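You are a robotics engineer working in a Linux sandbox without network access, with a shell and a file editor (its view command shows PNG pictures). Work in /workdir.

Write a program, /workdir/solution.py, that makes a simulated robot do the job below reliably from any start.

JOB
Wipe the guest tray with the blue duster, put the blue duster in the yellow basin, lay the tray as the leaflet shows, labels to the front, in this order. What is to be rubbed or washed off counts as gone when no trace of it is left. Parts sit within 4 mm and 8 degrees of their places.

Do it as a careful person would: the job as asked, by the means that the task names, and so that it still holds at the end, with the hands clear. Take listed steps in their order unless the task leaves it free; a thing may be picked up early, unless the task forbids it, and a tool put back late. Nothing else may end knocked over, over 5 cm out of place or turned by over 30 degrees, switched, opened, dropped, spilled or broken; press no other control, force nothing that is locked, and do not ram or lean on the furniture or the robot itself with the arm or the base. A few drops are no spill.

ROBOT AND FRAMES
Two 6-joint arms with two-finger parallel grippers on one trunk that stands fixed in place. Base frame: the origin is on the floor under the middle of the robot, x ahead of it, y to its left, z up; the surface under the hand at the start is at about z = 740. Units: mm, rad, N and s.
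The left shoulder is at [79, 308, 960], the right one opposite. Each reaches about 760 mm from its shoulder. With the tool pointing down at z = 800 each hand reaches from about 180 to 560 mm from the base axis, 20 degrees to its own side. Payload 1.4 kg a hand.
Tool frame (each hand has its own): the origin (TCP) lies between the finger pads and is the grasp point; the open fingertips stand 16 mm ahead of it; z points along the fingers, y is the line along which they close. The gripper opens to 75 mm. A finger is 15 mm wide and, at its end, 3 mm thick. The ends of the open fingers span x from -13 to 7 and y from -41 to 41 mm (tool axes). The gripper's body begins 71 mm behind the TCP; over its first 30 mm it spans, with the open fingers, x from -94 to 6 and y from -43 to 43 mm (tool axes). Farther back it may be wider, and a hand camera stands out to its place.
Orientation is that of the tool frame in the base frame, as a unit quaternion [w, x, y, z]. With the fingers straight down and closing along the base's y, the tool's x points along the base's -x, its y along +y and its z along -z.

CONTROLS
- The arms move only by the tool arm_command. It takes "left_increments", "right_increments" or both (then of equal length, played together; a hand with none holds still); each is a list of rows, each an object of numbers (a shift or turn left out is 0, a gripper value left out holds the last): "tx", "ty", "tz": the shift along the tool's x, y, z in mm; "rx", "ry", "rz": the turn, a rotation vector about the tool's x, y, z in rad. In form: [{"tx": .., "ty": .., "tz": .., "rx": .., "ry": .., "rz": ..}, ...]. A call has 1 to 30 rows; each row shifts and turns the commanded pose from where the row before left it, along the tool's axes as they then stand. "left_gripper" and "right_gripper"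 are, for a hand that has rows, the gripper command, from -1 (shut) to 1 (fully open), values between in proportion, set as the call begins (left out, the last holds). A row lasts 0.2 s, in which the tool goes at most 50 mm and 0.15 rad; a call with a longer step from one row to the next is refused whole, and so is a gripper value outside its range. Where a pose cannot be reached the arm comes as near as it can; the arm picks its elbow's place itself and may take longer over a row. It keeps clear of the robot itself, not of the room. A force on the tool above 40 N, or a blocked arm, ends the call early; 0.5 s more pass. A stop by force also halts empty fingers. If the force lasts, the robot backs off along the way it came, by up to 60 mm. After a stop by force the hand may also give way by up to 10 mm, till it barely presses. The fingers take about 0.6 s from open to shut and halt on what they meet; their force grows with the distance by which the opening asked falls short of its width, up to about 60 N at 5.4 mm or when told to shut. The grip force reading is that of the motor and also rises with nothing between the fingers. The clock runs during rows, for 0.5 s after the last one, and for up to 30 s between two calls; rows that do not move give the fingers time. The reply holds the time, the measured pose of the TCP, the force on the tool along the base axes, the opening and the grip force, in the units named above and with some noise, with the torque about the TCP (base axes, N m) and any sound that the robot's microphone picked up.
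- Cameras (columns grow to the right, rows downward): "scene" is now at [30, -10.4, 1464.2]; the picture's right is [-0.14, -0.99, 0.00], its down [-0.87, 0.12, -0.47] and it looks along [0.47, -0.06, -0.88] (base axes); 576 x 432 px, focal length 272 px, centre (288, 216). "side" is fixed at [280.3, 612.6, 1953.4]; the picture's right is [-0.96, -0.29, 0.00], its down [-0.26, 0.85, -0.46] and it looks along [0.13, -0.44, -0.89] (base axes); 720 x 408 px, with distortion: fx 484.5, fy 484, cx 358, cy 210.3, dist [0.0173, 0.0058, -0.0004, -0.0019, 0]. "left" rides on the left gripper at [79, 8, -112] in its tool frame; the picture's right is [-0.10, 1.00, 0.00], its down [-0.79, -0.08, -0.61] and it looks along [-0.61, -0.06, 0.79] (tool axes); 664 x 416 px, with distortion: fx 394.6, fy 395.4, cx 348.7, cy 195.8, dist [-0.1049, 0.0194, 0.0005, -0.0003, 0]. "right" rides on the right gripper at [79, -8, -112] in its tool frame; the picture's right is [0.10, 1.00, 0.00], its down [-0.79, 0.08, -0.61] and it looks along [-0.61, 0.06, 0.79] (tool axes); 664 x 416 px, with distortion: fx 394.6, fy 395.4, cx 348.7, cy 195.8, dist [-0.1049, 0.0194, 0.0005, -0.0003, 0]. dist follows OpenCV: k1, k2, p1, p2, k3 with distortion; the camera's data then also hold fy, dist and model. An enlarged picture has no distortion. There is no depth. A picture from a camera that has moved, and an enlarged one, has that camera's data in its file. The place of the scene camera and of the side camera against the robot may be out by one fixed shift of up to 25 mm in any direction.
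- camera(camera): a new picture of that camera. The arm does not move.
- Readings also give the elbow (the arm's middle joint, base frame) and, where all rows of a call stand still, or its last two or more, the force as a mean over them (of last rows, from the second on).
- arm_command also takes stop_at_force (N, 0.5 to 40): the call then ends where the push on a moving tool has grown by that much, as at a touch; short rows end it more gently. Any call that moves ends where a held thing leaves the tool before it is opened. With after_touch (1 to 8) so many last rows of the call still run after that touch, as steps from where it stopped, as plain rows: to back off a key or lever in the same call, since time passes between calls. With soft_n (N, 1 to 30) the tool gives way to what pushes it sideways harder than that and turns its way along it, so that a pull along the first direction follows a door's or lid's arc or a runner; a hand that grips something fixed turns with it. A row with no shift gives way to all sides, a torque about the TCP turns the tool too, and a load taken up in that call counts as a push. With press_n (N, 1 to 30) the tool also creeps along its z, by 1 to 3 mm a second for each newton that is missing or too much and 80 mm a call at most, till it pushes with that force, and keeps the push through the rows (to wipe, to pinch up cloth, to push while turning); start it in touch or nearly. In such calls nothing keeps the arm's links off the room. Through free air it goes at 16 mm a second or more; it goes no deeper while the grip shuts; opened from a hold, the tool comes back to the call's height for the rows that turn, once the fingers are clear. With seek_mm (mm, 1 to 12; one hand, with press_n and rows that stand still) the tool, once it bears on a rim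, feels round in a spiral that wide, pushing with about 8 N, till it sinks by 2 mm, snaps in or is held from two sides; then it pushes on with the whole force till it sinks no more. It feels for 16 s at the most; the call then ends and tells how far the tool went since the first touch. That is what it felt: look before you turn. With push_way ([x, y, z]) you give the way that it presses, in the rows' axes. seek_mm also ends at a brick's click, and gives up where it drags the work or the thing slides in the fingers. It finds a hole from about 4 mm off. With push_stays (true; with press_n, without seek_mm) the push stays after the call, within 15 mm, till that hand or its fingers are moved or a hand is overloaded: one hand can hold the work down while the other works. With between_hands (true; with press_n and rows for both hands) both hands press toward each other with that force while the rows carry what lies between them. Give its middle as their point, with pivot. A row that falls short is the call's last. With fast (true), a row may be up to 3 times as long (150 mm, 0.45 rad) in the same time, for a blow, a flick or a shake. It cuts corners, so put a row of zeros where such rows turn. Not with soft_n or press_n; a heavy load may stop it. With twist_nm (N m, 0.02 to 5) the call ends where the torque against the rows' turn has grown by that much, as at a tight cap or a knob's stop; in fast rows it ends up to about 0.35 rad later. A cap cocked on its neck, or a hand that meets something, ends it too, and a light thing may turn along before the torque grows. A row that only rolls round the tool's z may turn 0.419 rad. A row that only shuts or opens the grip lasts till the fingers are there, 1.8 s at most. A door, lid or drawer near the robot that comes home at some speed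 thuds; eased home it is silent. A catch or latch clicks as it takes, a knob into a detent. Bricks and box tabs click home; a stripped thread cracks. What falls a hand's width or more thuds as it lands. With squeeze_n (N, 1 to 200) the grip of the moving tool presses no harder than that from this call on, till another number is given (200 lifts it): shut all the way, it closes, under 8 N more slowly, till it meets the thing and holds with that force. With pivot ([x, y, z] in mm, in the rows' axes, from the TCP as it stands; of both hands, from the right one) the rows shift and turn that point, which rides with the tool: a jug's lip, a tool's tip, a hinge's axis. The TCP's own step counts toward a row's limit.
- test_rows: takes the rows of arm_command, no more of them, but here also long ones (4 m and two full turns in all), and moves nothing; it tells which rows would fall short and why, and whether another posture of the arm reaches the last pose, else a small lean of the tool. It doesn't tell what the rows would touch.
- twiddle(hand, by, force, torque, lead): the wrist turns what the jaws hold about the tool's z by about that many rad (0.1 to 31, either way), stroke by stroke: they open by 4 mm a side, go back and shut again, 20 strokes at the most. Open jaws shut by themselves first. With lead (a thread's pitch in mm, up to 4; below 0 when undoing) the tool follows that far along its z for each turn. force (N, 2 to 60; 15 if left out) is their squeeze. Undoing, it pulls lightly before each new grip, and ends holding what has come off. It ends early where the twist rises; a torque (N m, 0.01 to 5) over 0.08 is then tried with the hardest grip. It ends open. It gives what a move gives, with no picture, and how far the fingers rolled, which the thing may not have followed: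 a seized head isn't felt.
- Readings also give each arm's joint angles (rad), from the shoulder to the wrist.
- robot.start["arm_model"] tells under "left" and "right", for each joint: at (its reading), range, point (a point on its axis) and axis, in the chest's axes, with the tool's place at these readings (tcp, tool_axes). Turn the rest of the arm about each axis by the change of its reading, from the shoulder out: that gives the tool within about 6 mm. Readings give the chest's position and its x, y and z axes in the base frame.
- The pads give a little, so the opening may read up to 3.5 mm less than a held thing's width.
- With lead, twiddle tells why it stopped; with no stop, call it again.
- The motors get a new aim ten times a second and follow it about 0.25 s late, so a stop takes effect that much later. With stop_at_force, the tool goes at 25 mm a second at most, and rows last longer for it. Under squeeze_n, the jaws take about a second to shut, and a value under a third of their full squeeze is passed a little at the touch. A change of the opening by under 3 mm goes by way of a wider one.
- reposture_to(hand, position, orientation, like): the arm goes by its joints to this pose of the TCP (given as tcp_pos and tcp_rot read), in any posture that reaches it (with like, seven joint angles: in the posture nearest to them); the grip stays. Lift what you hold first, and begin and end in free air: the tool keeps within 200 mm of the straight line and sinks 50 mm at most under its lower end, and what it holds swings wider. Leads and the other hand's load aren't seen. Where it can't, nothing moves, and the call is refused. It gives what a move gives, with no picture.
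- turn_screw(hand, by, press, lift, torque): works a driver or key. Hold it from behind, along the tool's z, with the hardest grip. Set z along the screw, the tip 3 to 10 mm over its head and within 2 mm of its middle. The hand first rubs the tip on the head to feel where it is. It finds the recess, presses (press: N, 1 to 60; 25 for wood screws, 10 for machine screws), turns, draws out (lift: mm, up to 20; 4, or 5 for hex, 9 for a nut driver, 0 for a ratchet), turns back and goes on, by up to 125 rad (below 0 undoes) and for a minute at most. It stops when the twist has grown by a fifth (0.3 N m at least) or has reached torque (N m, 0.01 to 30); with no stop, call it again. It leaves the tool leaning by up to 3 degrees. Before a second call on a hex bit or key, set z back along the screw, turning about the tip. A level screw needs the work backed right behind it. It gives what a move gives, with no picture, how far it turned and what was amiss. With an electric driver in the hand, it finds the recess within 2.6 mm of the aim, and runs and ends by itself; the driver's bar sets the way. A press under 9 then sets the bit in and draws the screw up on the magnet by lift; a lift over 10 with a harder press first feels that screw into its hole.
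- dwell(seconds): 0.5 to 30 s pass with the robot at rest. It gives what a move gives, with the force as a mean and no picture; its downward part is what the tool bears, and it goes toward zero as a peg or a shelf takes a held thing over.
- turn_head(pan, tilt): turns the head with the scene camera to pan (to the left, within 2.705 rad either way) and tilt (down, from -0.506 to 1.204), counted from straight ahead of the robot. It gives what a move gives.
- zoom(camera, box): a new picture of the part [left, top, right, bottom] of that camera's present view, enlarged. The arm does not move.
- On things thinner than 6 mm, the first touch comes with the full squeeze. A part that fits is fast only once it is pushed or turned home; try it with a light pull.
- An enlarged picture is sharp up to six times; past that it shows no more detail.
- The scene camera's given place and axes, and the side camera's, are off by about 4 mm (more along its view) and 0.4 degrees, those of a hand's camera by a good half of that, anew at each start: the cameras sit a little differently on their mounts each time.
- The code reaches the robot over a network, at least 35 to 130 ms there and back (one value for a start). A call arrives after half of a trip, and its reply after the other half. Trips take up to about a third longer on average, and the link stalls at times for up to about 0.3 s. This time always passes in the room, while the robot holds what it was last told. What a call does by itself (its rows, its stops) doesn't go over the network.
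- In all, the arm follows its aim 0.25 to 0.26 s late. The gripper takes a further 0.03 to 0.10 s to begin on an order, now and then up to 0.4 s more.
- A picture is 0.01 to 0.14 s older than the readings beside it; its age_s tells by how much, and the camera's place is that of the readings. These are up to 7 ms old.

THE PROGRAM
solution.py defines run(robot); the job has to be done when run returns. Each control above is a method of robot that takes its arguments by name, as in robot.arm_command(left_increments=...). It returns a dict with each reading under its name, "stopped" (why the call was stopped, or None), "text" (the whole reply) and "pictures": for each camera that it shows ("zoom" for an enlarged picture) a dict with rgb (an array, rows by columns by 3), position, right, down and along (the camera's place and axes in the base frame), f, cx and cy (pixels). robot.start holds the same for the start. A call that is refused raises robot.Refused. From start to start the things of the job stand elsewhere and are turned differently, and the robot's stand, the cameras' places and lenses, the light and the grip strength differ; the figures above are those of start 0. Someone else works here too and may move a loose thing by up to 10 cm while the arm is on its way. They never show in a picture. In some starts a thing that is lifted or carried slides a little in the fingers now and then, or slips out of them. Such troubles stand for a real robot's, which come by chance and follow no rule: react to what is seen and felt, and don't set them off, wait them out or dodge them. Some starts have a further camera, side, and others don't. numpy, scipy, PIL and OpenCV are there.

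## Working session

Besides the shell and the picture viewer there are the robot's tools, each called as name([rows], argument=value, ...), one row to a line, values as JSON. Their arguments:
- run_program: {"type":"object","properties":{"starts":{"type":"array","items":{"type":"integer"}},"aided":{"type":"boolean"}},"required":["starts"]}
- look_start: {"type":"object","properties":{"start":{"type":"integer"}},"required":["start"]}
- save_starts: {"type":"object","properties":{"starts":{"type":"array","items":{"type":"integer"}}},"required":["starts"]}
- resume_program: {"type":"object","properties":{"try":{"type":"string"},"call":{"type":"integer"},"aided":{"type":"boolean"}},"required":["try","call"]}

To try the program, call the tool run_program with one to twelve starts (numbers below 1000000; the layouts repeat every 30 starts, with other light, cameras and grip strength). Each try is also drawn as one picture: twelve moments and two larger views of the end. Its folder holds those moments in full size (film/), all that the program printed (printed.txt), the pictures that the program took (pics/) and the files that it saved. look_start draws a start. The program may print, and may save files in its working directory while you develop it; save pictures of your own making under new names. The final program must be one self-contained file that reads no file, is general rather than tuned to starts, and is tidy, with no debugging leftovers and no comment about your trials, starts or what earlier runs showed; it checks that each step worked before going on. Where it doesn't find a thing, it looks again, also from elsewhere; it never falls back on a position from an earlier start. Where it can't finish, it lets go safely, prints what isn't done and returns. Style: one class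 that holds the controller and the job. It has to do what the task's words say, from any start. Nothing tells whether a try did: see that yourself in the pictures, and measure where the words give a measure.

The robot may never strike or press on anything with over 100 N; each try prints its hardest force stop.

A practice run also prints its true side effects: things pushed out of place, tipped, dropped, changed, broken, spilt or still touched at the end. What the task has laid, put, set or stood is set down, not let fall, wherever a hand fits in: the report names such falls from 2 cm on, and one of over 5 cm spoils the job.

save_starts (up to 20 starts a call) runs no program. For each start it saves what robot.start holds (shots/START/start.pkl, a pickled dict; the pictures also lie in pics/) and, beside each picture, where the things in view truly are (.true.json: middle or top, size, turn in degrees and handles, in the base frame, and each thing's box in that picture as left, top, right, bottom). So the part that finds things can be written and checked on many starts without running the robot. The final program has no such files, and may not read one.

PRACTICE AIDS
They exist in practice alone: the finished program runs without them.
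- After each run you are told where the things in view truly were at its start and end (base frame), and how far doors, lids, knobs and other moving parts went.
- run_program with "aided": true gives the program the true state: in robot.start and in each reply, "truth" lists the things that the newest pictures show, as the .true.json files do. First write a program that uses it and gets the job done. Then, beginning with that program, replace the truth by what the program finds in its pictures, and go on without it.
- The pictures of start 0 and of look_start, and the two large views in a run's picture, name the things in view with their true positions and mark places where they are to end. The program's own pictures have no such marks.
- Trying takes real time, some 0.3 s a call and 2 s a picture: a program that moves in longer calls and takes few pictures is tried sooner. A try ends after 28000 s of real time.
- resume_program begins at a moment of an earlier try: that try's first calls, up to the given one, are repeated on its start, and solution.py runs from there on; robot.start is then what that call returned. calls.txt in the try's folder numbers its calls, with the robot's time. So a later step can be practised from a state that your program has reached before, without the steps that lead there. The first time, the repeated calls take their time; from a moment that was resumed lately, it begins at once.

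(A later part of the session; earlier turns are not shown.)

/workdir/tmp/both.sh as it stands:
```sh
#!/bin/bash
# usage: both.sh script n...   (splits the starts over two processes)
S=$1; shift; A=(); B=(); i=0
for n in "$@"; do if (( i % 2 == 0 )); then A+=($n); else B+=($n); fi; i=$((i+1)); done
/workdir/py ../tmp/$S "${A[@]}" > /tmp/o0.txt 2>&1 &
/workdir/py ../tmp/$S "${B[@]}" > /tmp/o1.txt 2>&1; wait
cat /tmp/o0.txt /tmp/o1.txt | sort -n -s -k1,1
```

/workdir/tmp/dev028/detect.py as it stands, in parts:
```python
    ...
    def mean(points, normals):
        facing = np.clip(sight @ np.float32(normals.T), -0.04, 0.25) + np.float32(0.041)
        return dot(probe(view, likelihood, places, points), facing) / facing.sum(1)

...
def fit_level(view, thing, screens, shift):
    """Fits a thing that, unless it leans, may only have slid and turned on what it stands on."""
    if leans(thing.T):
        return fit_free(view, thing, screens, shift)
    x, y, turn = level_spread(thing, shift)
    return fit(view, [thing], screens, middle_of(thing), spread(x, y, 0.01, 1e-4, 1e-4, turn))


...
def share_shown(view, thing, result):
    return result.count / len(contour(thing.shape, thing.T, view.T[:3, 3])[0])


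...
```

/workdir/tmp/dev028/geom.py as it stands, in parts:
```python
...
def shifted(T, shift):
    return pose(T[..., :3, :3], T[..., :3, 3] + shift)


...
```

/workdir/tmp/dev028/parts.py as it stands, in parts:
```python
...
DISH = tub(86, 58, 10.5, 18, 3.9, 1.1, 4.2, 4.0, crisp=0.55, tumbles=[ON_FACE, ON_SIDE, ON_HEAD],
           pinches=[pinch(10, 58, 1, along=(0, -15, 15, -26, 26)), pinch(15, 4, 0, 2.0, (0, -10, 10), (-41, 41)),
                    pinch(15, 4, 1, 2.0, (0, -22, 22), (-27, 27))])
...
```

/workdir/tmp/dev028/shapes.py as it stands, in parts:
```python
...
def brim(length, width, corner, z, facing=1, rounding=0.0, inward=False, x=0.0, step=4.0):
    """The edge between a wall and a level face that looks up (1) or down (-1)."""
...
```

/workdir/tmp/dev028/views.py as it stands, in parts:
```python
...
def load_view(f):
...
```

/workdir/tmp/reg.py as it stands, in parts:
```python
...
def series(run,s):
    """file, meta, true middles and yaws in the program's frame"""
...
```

View /workdir/tmp/a.png

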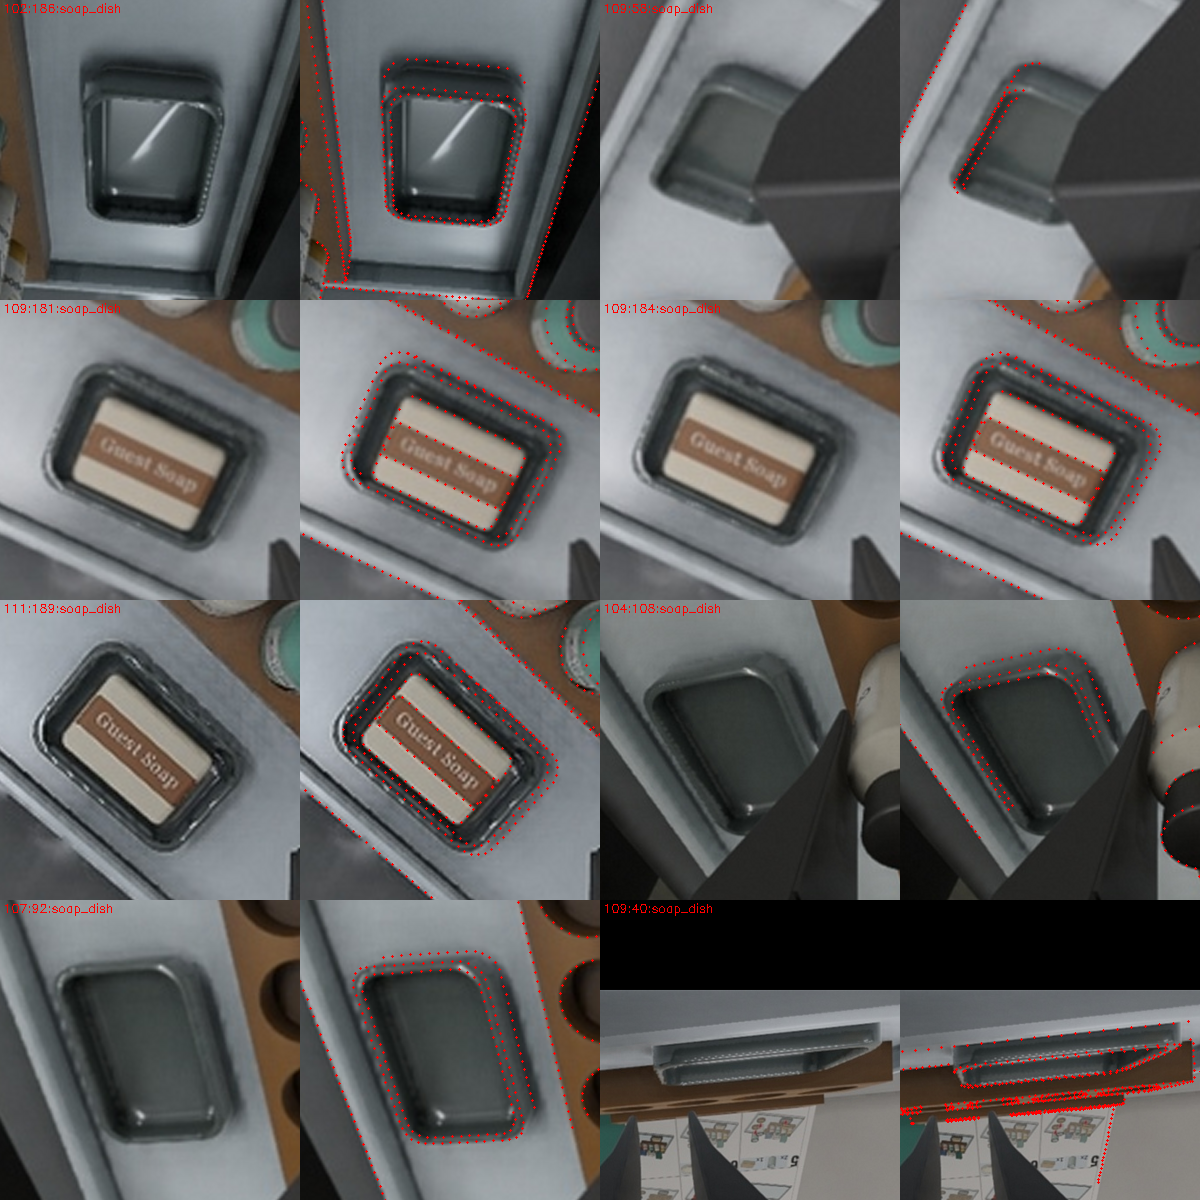

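```bash
cd /workdir && cat > tmp/dish3.py <<'E'
from reg import *
import copy
name='soap dish'; R={}
def variant(top=1.1,bot=4.2,inner=False,L=86,Wd=58,c=10.5,taper=0,post=False):
    sh=copy.copy(DISH); e=[brim(L,Wd,c,18,1,top),brim(L-taper,Wd-taper,c,0,-1,bot)]
    if inner: e.append(brim(L-7.8,Wd-7.8,8.5,18,1,top,inward=True))
    sh.edges=np.vstack(e); return sh
V=dict(now=DISH,outer=variant(),outer17=variant(top=1.7),outer13=variant(top=1.3,bot=6))
rng=np.random.default_rng(0)
for s in sys.argv[1:]:
    for f,m,true in series('028',s):
        T=m['things'][name]; scene='scene' in f
        if name in true and 'tray' in true and T is not None and m.get('held')!=name and (scene or name in m.get('clarity',{})):
            e=(true[name].err-true['tray'].err)[:2]
            if not scene and 'soap' not in f and int(os.path.basename(f)[1:4])%3: continue
            if scene and int(os.path.basename(f)[1:4])%2: continue
            v,W,m,st=load_view(f); T0=shifted(T,np.r_[-e+rng.normal(0,2,2),0])
            for k,sh in V.items():
                t=Record(shape=sh,T=T0); scr=[x for x in v.screens if x is not W[name]]
                w=fit_level(v,t,scr,3.0); e2=e+(w.motion@T0-T)[:2,3]
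                bad=fit_level(v,Record(shape=sh,T=shifted(T0,np.array([14.,11,0]))),scr,1.5)
                if w.count>20: R.setdefault((k,'scene' if scene else 'full' if share_shown(v,t,w)>0.7 else 'part'),[]).append((np.linalg.norm(e2),w.support,w.count,bad.support))
for k,a in sorted(R.items()):
    a=np.array(a); print(*k,len(a),'err',np.percentile(a[:,0],[50,80,95]).round(1),'>2.5: %.2f'%(a[:,0]>2.5).mean(),'sup',(100*np.percentile(a[:,1],[2,10,50,90])).round(),'n',np.median(a[:,2]),'bad',(100*np.percentile(a[:,3],[50,90])).round())
E
time tmp/both.sh dish3.py $(seq 100 111)
```

```text
now full 75 err [0.9 2.1 3.8] >2.5: 0.19 sup [47. 51. 59. 69.] n 147.0 bad [25. 38.]
now part 79 err [1.1 2.9 5.3] >2.5: 0.23 sup [48. 52. 62. 71.] n 72.0 bad [28. 45.]
now scene 40 err [0.8 1.1 2.9] >2.5: 0.10 sup [51. 51. 61. 70.] n 165.0 bad [19. 25.]
outer full 74 err [1.6 3.7 5.2] >2.5: 0.34 sup [47. 50. 58. 68.] n 85.0 bad [28. 42.]
outer part 70 err [2.1 4.2 5.7] >2.5: 0.46 sup [55. 58. 67. 76.] n 48.5 bad [34. 60.]
outer scene 40 err [2.6 4.5 5.3] >2.5: 0.53 sup [44. 47. 56. 63.] n 103.0 bad [28. 36.]
outer13 full 72 err [1.4 4.  5.6] >2.5: 0.42 sup [51. 54. 60. 69.] n 77.0 bad [26. 43.]
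outer13 part 71 err [2.2 3.9 6.2] >2.5: 0.46 sup [52. 62. 71. 78.] n 41.0 bad [33. 57.]
outer13 scene 40 err [1.  3.6 4.9] >2.5: 0.38 sup [43. 47. 61. 68.] n 102.0 bad [24. 34.]
outer17 full 74 err [2.  3.8 5.1] >2.5: 0.43 sup [51. 55. 66. 73.] n 66.0 bad [35. 46.]
outer17 part 64 err [ 3.1  5.1 11. ] >2.5: 0.58 sup [58. 67. 75. 86.] n 32.5 bad [36. 64.]
outer17 scene 40 err [3.8 4.4 4.9] >2.5: 0.68 sup [50. 52. 58. 68.] n 68.0 bad [37. 47.]
now full 97 err [0.9 1.9 3.8] >2.5: 0.12 sup [44. 48. 59. 67.] n 146.0 bad [23. 33.]
now part 116 err [1.  2.6 4.3] >2.5: 0.21 sup [45. 51. 62. 72.] n 73.0 bad [25. 40.]
now scene 37 err [0.9 1.  3.6] >2.5: 0.08 sup [51. 55. 63. 68.] n 163.0 bad [21. 29.]
outer full 93 err [2.1 3.7 4.8] >2.5: 0.42 sup [43. 50. 57. 69.] n 86.0 bad [26. 41.]
outer part 117 err [3.1 4.5 5.4] >2.5: 0.54 sup [49. 59. 68. 77.] n 46.0 bad [33. 54.]
outer scene 37 err [3.5 3.9 4.9] >2.5: 0.57 sup [41. 50. 59. 65.] n 101.0 bad [32. 39.]
outer13 full 93 err [1.6 3.9 4.8] >2.5: 0.37 sup [45. 50. 59. 70.] n 84.0 bad [24. 43.]
outer13 part 108 err [2.8 4.1 6. ] >2.5: 0.54 sup [56. 63. 72. 79.] n 43.5 bad [31. 50.]
outer13 scene 37 err [1.2 3.8 4. ] >2.5: 0.32 sup [42. 53. 59. 62.] n 100.0 bad [28. 41.]
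outer17 full 94 err [2.1 4.1 4.9] >2.5: 0.41 sup [49. 55. 63. 75.] n 64.0 bad [31. 47.]
outer17 part 96 err [3.5 5.2 8.3] >2.5: 0.59 sup [57. 63. 75. 87.] n 32.0 bad [39. 59.]
outer17 scene 37 err [3.3 4.9 8.9] >2.5: 0.65 sup [51. 52. 60. 65.] n 68.0 bad [39. 50.]
real	0m34.048s
user	0m58.709s
sys	0m1.897s
```

```bash
cd /workdir; wc -l dev/*.py; cat dev/ctl_lay.py
```

```text
   189 dev/arm.py
    73 dev/cloth.py
   397 dev/ctl.py
    51 dev/ctl_job.py
   385 dev/ctl_lay.py
   103 dev/ctl_wipe.py
    24 dev/data.py
   226 dev/debug.py
   366 dev/detect.py
   108 dev/geom.py
    41 dev/kin.py
   169 dev/labels.py
     6 dev/load.py
   221 dev/parts.py
   471 dev/plan.py
   108 dev/shapes.py
   103 dev/track.py
    24 dev/views.py
   236 dev/vision.py
    21 dev/viz.py
  3322 total

    # ------------------------------------------------------------ taking and putting

    def in_hand(self, arm):
        """The grasp that the arm has, in the form of grasps to choose from."""
        return Record(tools=true_tool(arm)[None], grips=arm.grip[None], widths=np.array([arm.gap]),
                      openings=np.array([arm.gap]), costs=np.zeros(1), leeway=1.0, deep=True)

    def still_holds(self, arm):
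        """Whether the fingers still rest on the thing; if not, its place is no longer known."""
        if slackened(arm):
            self.note(self.robot.dwell(seconds=1.5))
            if arm.gap < max(0.2 * arm.width, 1.6):
                arm.held.T = true_tool(arm) @ arm.grip
                forget(arm.held)
                arm.held.last, arm.held = None, None
            arm.width = arm.gap
        return arm.held is not None

    def approach(self, thing, move):
        """Brings the open hand over a thing, looking twice; returns how far that is from its planned pose."""
        arm, planned, turn = move.arm, thing.T, label_turns(thing)[0]
        self.calibrate(arm)
        top = top_of(thing.shape, planned)
        for near in (False, True):
            if thing.T is None:
                return None
            tool, before = thing.T @ inv(planned) @ move.tool, thing.T
            if near:
                q = readings_for(arm, tool)
                arrived = joint_room(q) > -0.02 and self.travel(
                    arm, ascent(arm, q, underside(arm, q) + top + 22 - tool[2, 3])[-1], opening=move.opening)
            else:
                arrived = self.travel(arm, viewpoint(arm, middle_of(thing), self.obstacles(), tool))
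            if (not arrived or not self.sight(arm, thing, 1.5 if near else 3.0) or self.disturbed
                    or thing.holder and move.kind != "borrow" and self.laid(thing)
                    or np.linalg.norm(thing.T[:3, 3] - before[:3, 3]) > (12 if near else 7)
                    or thing.T[:3, 2] @ planned[:3, 2] < 0.98 or abs(wrap(label_turns(thing)[0] - turn)) > 0.3):
                return None
        return thing.T @ inv(planned)

    def take(self, thing, move):
        """Closes the hand on a thing, and tells whether it has it."""
        arm, correction = move.arm, self.approach(thing, move)
        if correction is None:
            return False
        tool, width = correction @ move.tool, 10.0 if thing is self.duster else move.width
        if thing is self.duster:
            self.line(arm, shifted(tool, -4 * UP), 60.0, free=False)
        elif self.lower(arm, tool, 70.0):
            self.settle(arm, tool, PAD, tolerances(2.2, 2.2, 0.05, 0.05), 3)
        if thing is self.duster or np.linalg.norm(apply(true_tool(arm), PAD) - apply(tool, PAD)) < 6:
            self.set_fingers(arm, 0.0, squeeze_n=thing.shape.squeeze)
            if 0.6 * width - 1 < arm.gap < width + 8:
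                miss = inv(true_tool(arm)) @ tool
                arm.held, arm.width, arm.source, arm.known_grip = thing, arm.gap, thing.T, None
                arm.grip = pose(ry(rotvec(miss[:3, :3])[1]), miss[:3, 3] * [1, 0, 1]) @ move.grip
                return True
            self.set_fingers(arm, arm.gap + 10)
        self.rise(arm)
        self.disturbed = True
        return False

    def fit_grip(self, arm, view):
        """Finds in the hand's picture how the thing sits between the fingers, and whether it has slid there."""
        tool, shape = true_tool(arm), arm.held.shape
        T = tool @ (arm.grip if arm.known_grip is None else arm.known_grip)
        axes = np.kron(np.eye(2), tool[:3, :3])
        near, wide = (fit(view, [Record(shape=shape, T=T)], view.screens[:-1], apply(tool, PAD), axes @ prior @ axes.T)
                      for prior in (spread(1.2, 1.2, 1.0, 0.012, 0.02, 0.02), spread(6, 1.5, 7, 0.02, 0.16, 0.03)))
        pads = apply(tool, PAD + np.outer([-0.5, 0.5], [0, arm.gap, 0]))
        slid = (wide.support > 0.65 * shape.crisp and wide.count > 0.75 * near.count
                and outweighs(wide, near, shape, 0.08)
                and clearance(pads, 0.0, [Record(shape=shape, T=wide.motion @ T)]) < 5)
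        arm.held.T = (wide if slid else near).motion @ T
        arm.grip = inv(tool) @ arm.held.T
        if slid or arm.known_grip is None:
            arm.known_grip = arm.grip

    def inspect(self, arm, move):
        """Looks at the held thing and at its place; false if either is not as the move was planned for."""
        thing = arm.held
        holder = thing.holder if move.kind == "lay" and thing.holder is not self.tray else None
        if holder:
            self.unsettle(base_of(thing), 1.5)
        view = self.look(arm, holder)
        if thing is self.duster:
            return not self.disturbed
        self.fit_grip(arm, view)
        change = between(move.target @ inv(move.grip), self.aim(thing, move) @ inv(arm.grip))
        return not self.disturbed and np.linalg.norm(change[:3]) < 12 and np.linalg.norm(change[3:]) < 0.2

    @staticmethod
    def aim(thing, move):
        """The move's target, after what has since been seen of the thing's holder and label."""
        if move.kind != "lay":
            return move.target
        home, turns = home_pose(thing), label_turns(thing)
        return home @ pose(rz(turns[0] if len(turns) == 1 else heading(inv(home) @ move.target)))
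< truncated lines 177-191 >
...tools(), tools()[1:])])
        self.follow(arm, [reachable_part(arm, path)], 30.0, free=False)
        return True

    def insert(self, arm, move):
        """Takes the held thing past the rim of its place, by another corner each time that it catches."""
        depth = arm.held.holder.shape.height - arm.held.holder.shape.floor
        options = entries(arm, self.aim(arm.held, move), depth, self.obstacles())
        for poses in (options * 2)[:4]:
            if not self.enter(arm, move, poses) or not self.still_holds(arm):
                return False
            if self.height(arm, move) < max(depth - 8, 7):
                return True
            self.line(arm, shifted(true_tool(arm), (depth + 10 - self.height(arm, move)) * UP), free=False)
        return False

    def line_up(self, arm, move):
        """Holds the thing just above its seat, where nothing drags on it, and brings it to its place.

        If it fits closely in a holder that has slid on the tray, it draws that back. A cover is
        only held still, as its glass would lean rather than slide.
        """
        thing, lead = arm.held, arm.held.shape.lead
        any_turn = thing.shape.turns == ROUND and thing.label is None
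        weights = tolerances(1.2, 2.0, 0.03, 0.1 if any_turn else 1 / thing.shape.radius)
        if not lead:
            self.lower(arm, shifted(self.aim(thing, move), move.drop * UP) @ inv(arm.grip), 70.0)
        for step in range(5):
            if not self.still_holds(arm) or not self.inspect(arm, move):
                return False
            if thing.shape is COVER:
                break
            target = self.aim(thing, move)
            astray = (due_pose(thing) - target)[:3, 3] * [1, 1, 0]
            draws = lead and np.linalg.norm(astray) > 1.7 and step < 4
            aside = astray + unit(astray) * lead.play if draws else astray / 2
            tool = shifted(target, aside + move.drop * UP) @ inv(arm.grip)
            if self.settle(arm, tool, arm.grip[:3, 3], weights, 3) == 0 or step > 0 and not draws:
                break
        return self.height(arm, move) < move.drop + 4.5 and (true_tool(arm) @ arm.grip)[2, 2] > 0.994

    def put(self, move):
        """Carries the held thing to the move's target and sets it down; false if that did not come about."""
        arm, thing = move.arm, move.arm.held
        miss = between(true_tool(arm) @ arm.grip, move.target)
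        if move.kind == "lay" and np.linalg.norm(miss[:3]) < 9 and np.linalg.norm(miss[3:]) < 0.3:
            self.line(arm, shifted(true_tool(arm), (move.drop + miss[2]) * UP), 70.0, free=False)
            done = self.line_up(arm, move)
        else:
            q = readings_for(arm, move.target @ inv(arm.grip))
            level = underside(arm, q) + hover_height(move.target, thing.shape, self.obstacles())
            done = (joint_room(q) > -0.03 and self.travel(arm, ascent(arm, q, level)[-1])
                    and self.still_holds(arm) and self.inspect(arm, move))
            if done and move.kind == "lay":
                done = (not thing.shape.lead or self.insert(arm, move)) and self.line_up(arm, move)
            elif done:
                height = move.drop + (3.0 if thing is self.duster else -1.0)
                self.lower(arm, shifted(move.target, height * UP) @ inv(arm.grip), 55.0, free=False)
        if self.still_holds(arm) and done:
            self.let_go(arm, self.aim(thing, move), move.release)
        return done

    def let_go(self, arm, T, opening):
        """Opens the hand, lifts it off the thing that now stands at about T, and looks whether it does."""
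        thing = arm.held
        miss = between(T, true_tool(arm) @ arm.grip) * [1, 1, 0, 0, 0, 1]
        self.set_fingers(arm, opening)
        if arm.width + 4 < arm.gap < arm.opening - 5:
            self.set_fingers(arm, arm.gap - 3)
        arm.held = None
        loosen_label(thing)
        self.correct(thing, twist(miss * (np.linalg.norm(miss) < 8), T[:3, 3]) @ T @ inv(thing.T), 2.0)
        if thing.holder:
            self.unsettle(base_of(thing))
        self.rise(arm, underside(arm, arm.q) + top_of(thing.shape, T) + 28 - true_tool(arm)[2, 3])
        if self.sight(arm, thing, 2.0) and thing.holder and self.in_place(thing, 3.0):
            thing.lost_at = []

    def give_back(self, arm):
        """Lowers the held thing where it was taken from until it touches, and lets go."""
        for _ in range(3):
            q = readings_for(arm, arm.source @ inv(arm.grip), JOINT_LOW[2])
            level = underside(arm, q) + hover_height(arm.source, arm.held.shape, self.obstacles())
            if self.travel(arm, ascent(arm, q, level)[-1]):
                break
        if self.still_holds(arm):
            self.lower(arm, shifted(arm.source, 30 * UP) @ inv(arm.grip), free=False)
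            self.lower(arm, shifted(arm.source, -UP) @ inv(arm.grip), 30.0, free=False, stop_at_force=6)
            self.let_go(arm, arm.source, arm.gap + 14)

    def hook(self, thing, move):
        """Reaches behind or into a thing, with the shut fingers or with what they hold, and drags it nearer."""
        arm, planned = move.arm, thing.T
        fingers, press = ({}, 0.0) if arm.held else ({"opening": 0.0}, 12.0)
        self.calibrate(arm)
        above = ascent(arm, readings_for(arm, move.tool), top_of(thing.shape, planned) + 20)[-1]
        if (self.travel(arm, above, **fingers) and self.sight(arm, thing) and not self.disturbed
                and np.linalg.norm((thing.T - planned)[:3, 3]) < 8):
            start = shifted(move.tool, (thing.T - planned)[:3, 3])
            self.lower(arm, start, 60.0, free=False)
            for way in (0.1 * move.way, move.way):
                self.line(arm, shifted(start, way - press * UP), 45.0, free=False)
            self.disturbed = True
        self.rise(arm)

    def fetch(self, thing):
        """Drags a thing that is beyond the fingers' reach nearer with a long part, which is then laid again."""
        arm = nearest(self.arms, middle_of(thing))
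        helpers = [part for part in self.standing(thing) if part.holder and part.shape.height > 70
                   and part.shape is not GLASS and radius_from(arm, middle_of(thing)) > 660]
        for helper in sorted(helpers, key=lambda part: radius_from(arm, middle_of(part)) - part.shape.radius * 8):
            borrow = plan_borrow(arm, thing, helper, self.obstacles(thing, helper))
            if borrow:
                if self.take(helper, borrow):
                    load = Record(shape=helper.shape, grip=arm.grip, width=arm.gap)
                    if thing.T is not None and (move := plan_hook(arm, thing, self.obstacles(thing), load)):
                        self.hook(thing, move)
                    self.deliver(arm, Record(kind="lay"))
                return True
        return False

    def nudge(self, thing, move):
        """Slides a thing that the hand has closed on, with all that sits in it, to the move's target."""
        arm, start = move.arm, true_tool(move.arm)
        goal = shifted(move.target @ inv(thing.T) @ start, UP)
        self.line(arm, shifted(start, 0.15 * (goal - start)[:3, 3] + 2 * UP), 30.0, free=False)
        self.line(arm, goal, 50.0, free=False)
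        self.settle(arm, goal, arm.grip[:3, 3], tolerances(1.2, 3.0, 0.05, 1 / thing.shape.radius), 3)
        self.let_go(arm, move.target, move.release)

    # ------------------------------------------------------------ laying the tray

    def in_place(self, thing, slack=1.0):
        """Whether a part sits in its holder, and on the tray, as the leaflet shows, for all that is known."""
        if thing.T is None or thing.holder.T is None or thing.T[2, 2] < 0.995:
            return False
        miss = inv(home_pose(thing)) @ thing.T
        off_centre = np.linalg.norm(miss[:2, 3]) - (1 if thing.shape.lead else 0)
        astray = 0.0 if thing.shape is COVER else np.linalg.norm((thing.T - due_pose(thing))[:2, 3])
        turns = label_turns(thing)
        turn = 0.0 if len(turns) == ROUND else np.abs(wrap(turns - heading(miss))).min()
        return (max(off_centre, astray) < 2.7 * slack and abs(miss[2, 3]) < 3
                and turn < (0.03 if thing.shape.radius > 90 else 0.075) * slack)

    def ready(self, thing):
        """Whether the holder of a part is there to take it."""
        return thing.holder is self.tray or self.ready(thing.holder) and self.in_place(thing.holder, 6.0)

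    def targets(self, thing):
        """The poses in which a thing would sit as the leaflet shows."""
        return (home_pose(thing) if self.ready(thing) else due_pose(thing)) @ pose(rz(label_turns(thing)))

    def deliver(self, arm, move):
        """Lays what the arm holds in its place, or else sets it down where it can be taken anew."""
        thing = arm.held
        for attempt in range(6):
            if not self.still_holds(arm):
                return
            if self.disturbed:
                self.rise(arm)
                self.survey()
            picks, targets, obstacles, plan = self.in_hand(arm), self.targets(thing), self.obstacles(), None
            if move.kind == "lay" and attempt < 3 and self.ready(thing):
                plan = plan_lay([(arm, picks)], thing.shape, targets, obstacles)
            elif move.kind != "lay" and attempt == 0:
                plan = best_place(arm, thing.shape, picks, move.target[None], obstacles, False)
            if not plan or attempt > 0:
                rival = plan.cost if plan else np.inf
                plan = plan_aside(self.arms, arm, picks, thing, targets, obstacles, self.region, rival) or plan
            if not plan or self.put(plan):
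                break
        if self.still_holds(arm):
            self.give_back(arm)

    def shift(self, thing, ready):
        """Makes the next move with a part, towards its place or else aside; false if none can be planned."""
        targets, obstacles, move = self.targets(thing), self.obstacles(thing), None
        if self.in_place(thing, 10.0) and (self.riders(thing) or thing.holder is self.tray):
            move = plan_nudge(self.arms, thing, targets, obstacles)
        if not move and not (self.in_place(thing, 10.0) and self.riders(thing)):
            move = plan_move(self.arms, thing, targets, obstacles, self.region, ready)
        if move and move.kind == "hook":
            self.hook(thing, move)
        elif move and self.take(thing, move):
            if move.kind == "nudge":
                self.nudge(thing, move)
            else:
                self.deliver(move.arm, move)
        return move is not None

    def lay(self, thing):
        """One step towards having a part in its place: finding it, reading it, making room, or moving it."""
        thing.tries += 1
        if self.disturbed or thing.T is None:
            self.survey()
            self.search()
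        for _ in range(2):
            if thing.T is not None and not label_known(thing):
                self.visit(thing, outlooks=label_outlooks(thing))
        if thing.T is None or not self.ready(thing) or self.in_place(thing, self.slack(thing)):
            return
        settle_label(thing)
        home = Record(shape=thing.shape, T=home_pose(thing))
        intruders = [part for part in self.standing(thing)
                     if part.holder and not self.in_place(part, 6.0) and overlap(home, part)]
        if not self.in_place(thing, 10.0):
            intruders += self.riders(thing)
        if thing.tries % 3 == 0 and self.fetch(thing) or not intruders and self.shift(thing, True):
            return
        if not self.make_room(thing, intruders or self.hindrances(thing), not intruders) and not self.fetch(thing):
            self.visit(thing)
            thing.tries += 2

    def make_room(self, thing, parts, then_move):
        """Sets the first of these parts aside, or else as many as it takes to move a thing; false if none goes."""
        moved = False
        for part in parts:
            if part.T is not None and self.shift(part, False):
                moved = True
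                if not then_move or self.disturbed or thing.T is None or self.shift(thing, True):
                    break
        return moved

    def hindrances(self, thing):
        """Those parts, next to a thing or to its place, without which it could be moved; loose ones if they do."""
        def nearest_to(parts, *places):
            return sorted(parts, key=lambda part: min(np.linalg.norm((place - middle_of(part))[:2]) for place in places)
                          - part.shape.radius)

        parts = [part for part in self.standing(thing) if part.holder and not self.riders(part)]
        loose = nearest_to([part for part in parts if not self.in_place(part, 6.0)], middle_of(thing),
                           home_pose(thing)[:3, 3])
        near = nearest_to([part for part in parts if part.holder is not self.tray and thing.lost_at], middle_of(thing))
        for group in [[part] for part in loose[:3]] + [loose[:4]] + [near[:count] for count in (1, 2, 3, 5, 7)]:
            if group and plan_move(self.arms, thing, self.targets(thing), self.obstacles(thing, *group), self.region):
                return group
        return []

    def slack(self, thing):
        """How much a part may be out: least if others are yet to go into it, and more after each try."""
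        return (0.75 if thing.holder is self.tray and not self.riders(thing) else 1.0) + min(thing.tries, 8) / 20

    def laid(self, thing):
        """Whether a part needs no more work."""
        return self.covered(thing) or (self.in_place(thing, self.slack(thing))
                                       and (label_known(thing) or thing.tries > 4))

    def covered(self, thing):
        """Whether a part is a glass under its cover, which moves only with its coaster."""
        return thing.shape is GLASS and bool(self.riders(thing))

    def waiting(self, count):
        """Those of the first parts that can be worked on now; one that has failed often goes last."""
        parts = [part for part in self.parts[:count]
                 if part.tries < 8 + count // 2 and self.ready(part) and not self.laid(part)]
        return sorted(parts, key=lambda part: part.tries // 4)

    def check_labels(self):
        """Looks from the front at those bottles in the stand whose turn the head has not made out."""
        for part in self.parts:
            if part.shape is BOTTLE and self.in_place(part, 4.0) and label_guess(part)[1] > 0.055:
                self.visit(part, outlooks=(190 * UP - 190 * self.tray.T[:3, 1],))

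    def lay_tray(self):
        """Lays the parts step by step, and checks all from the head after each step."""
        for count in LAYOUT_STEPS:
            while self.waiting(count):
                while parts := self.waiting(count):
                    self.lay(parts[0])
                self.survey()
                self.search()
                self.check_labels()
```

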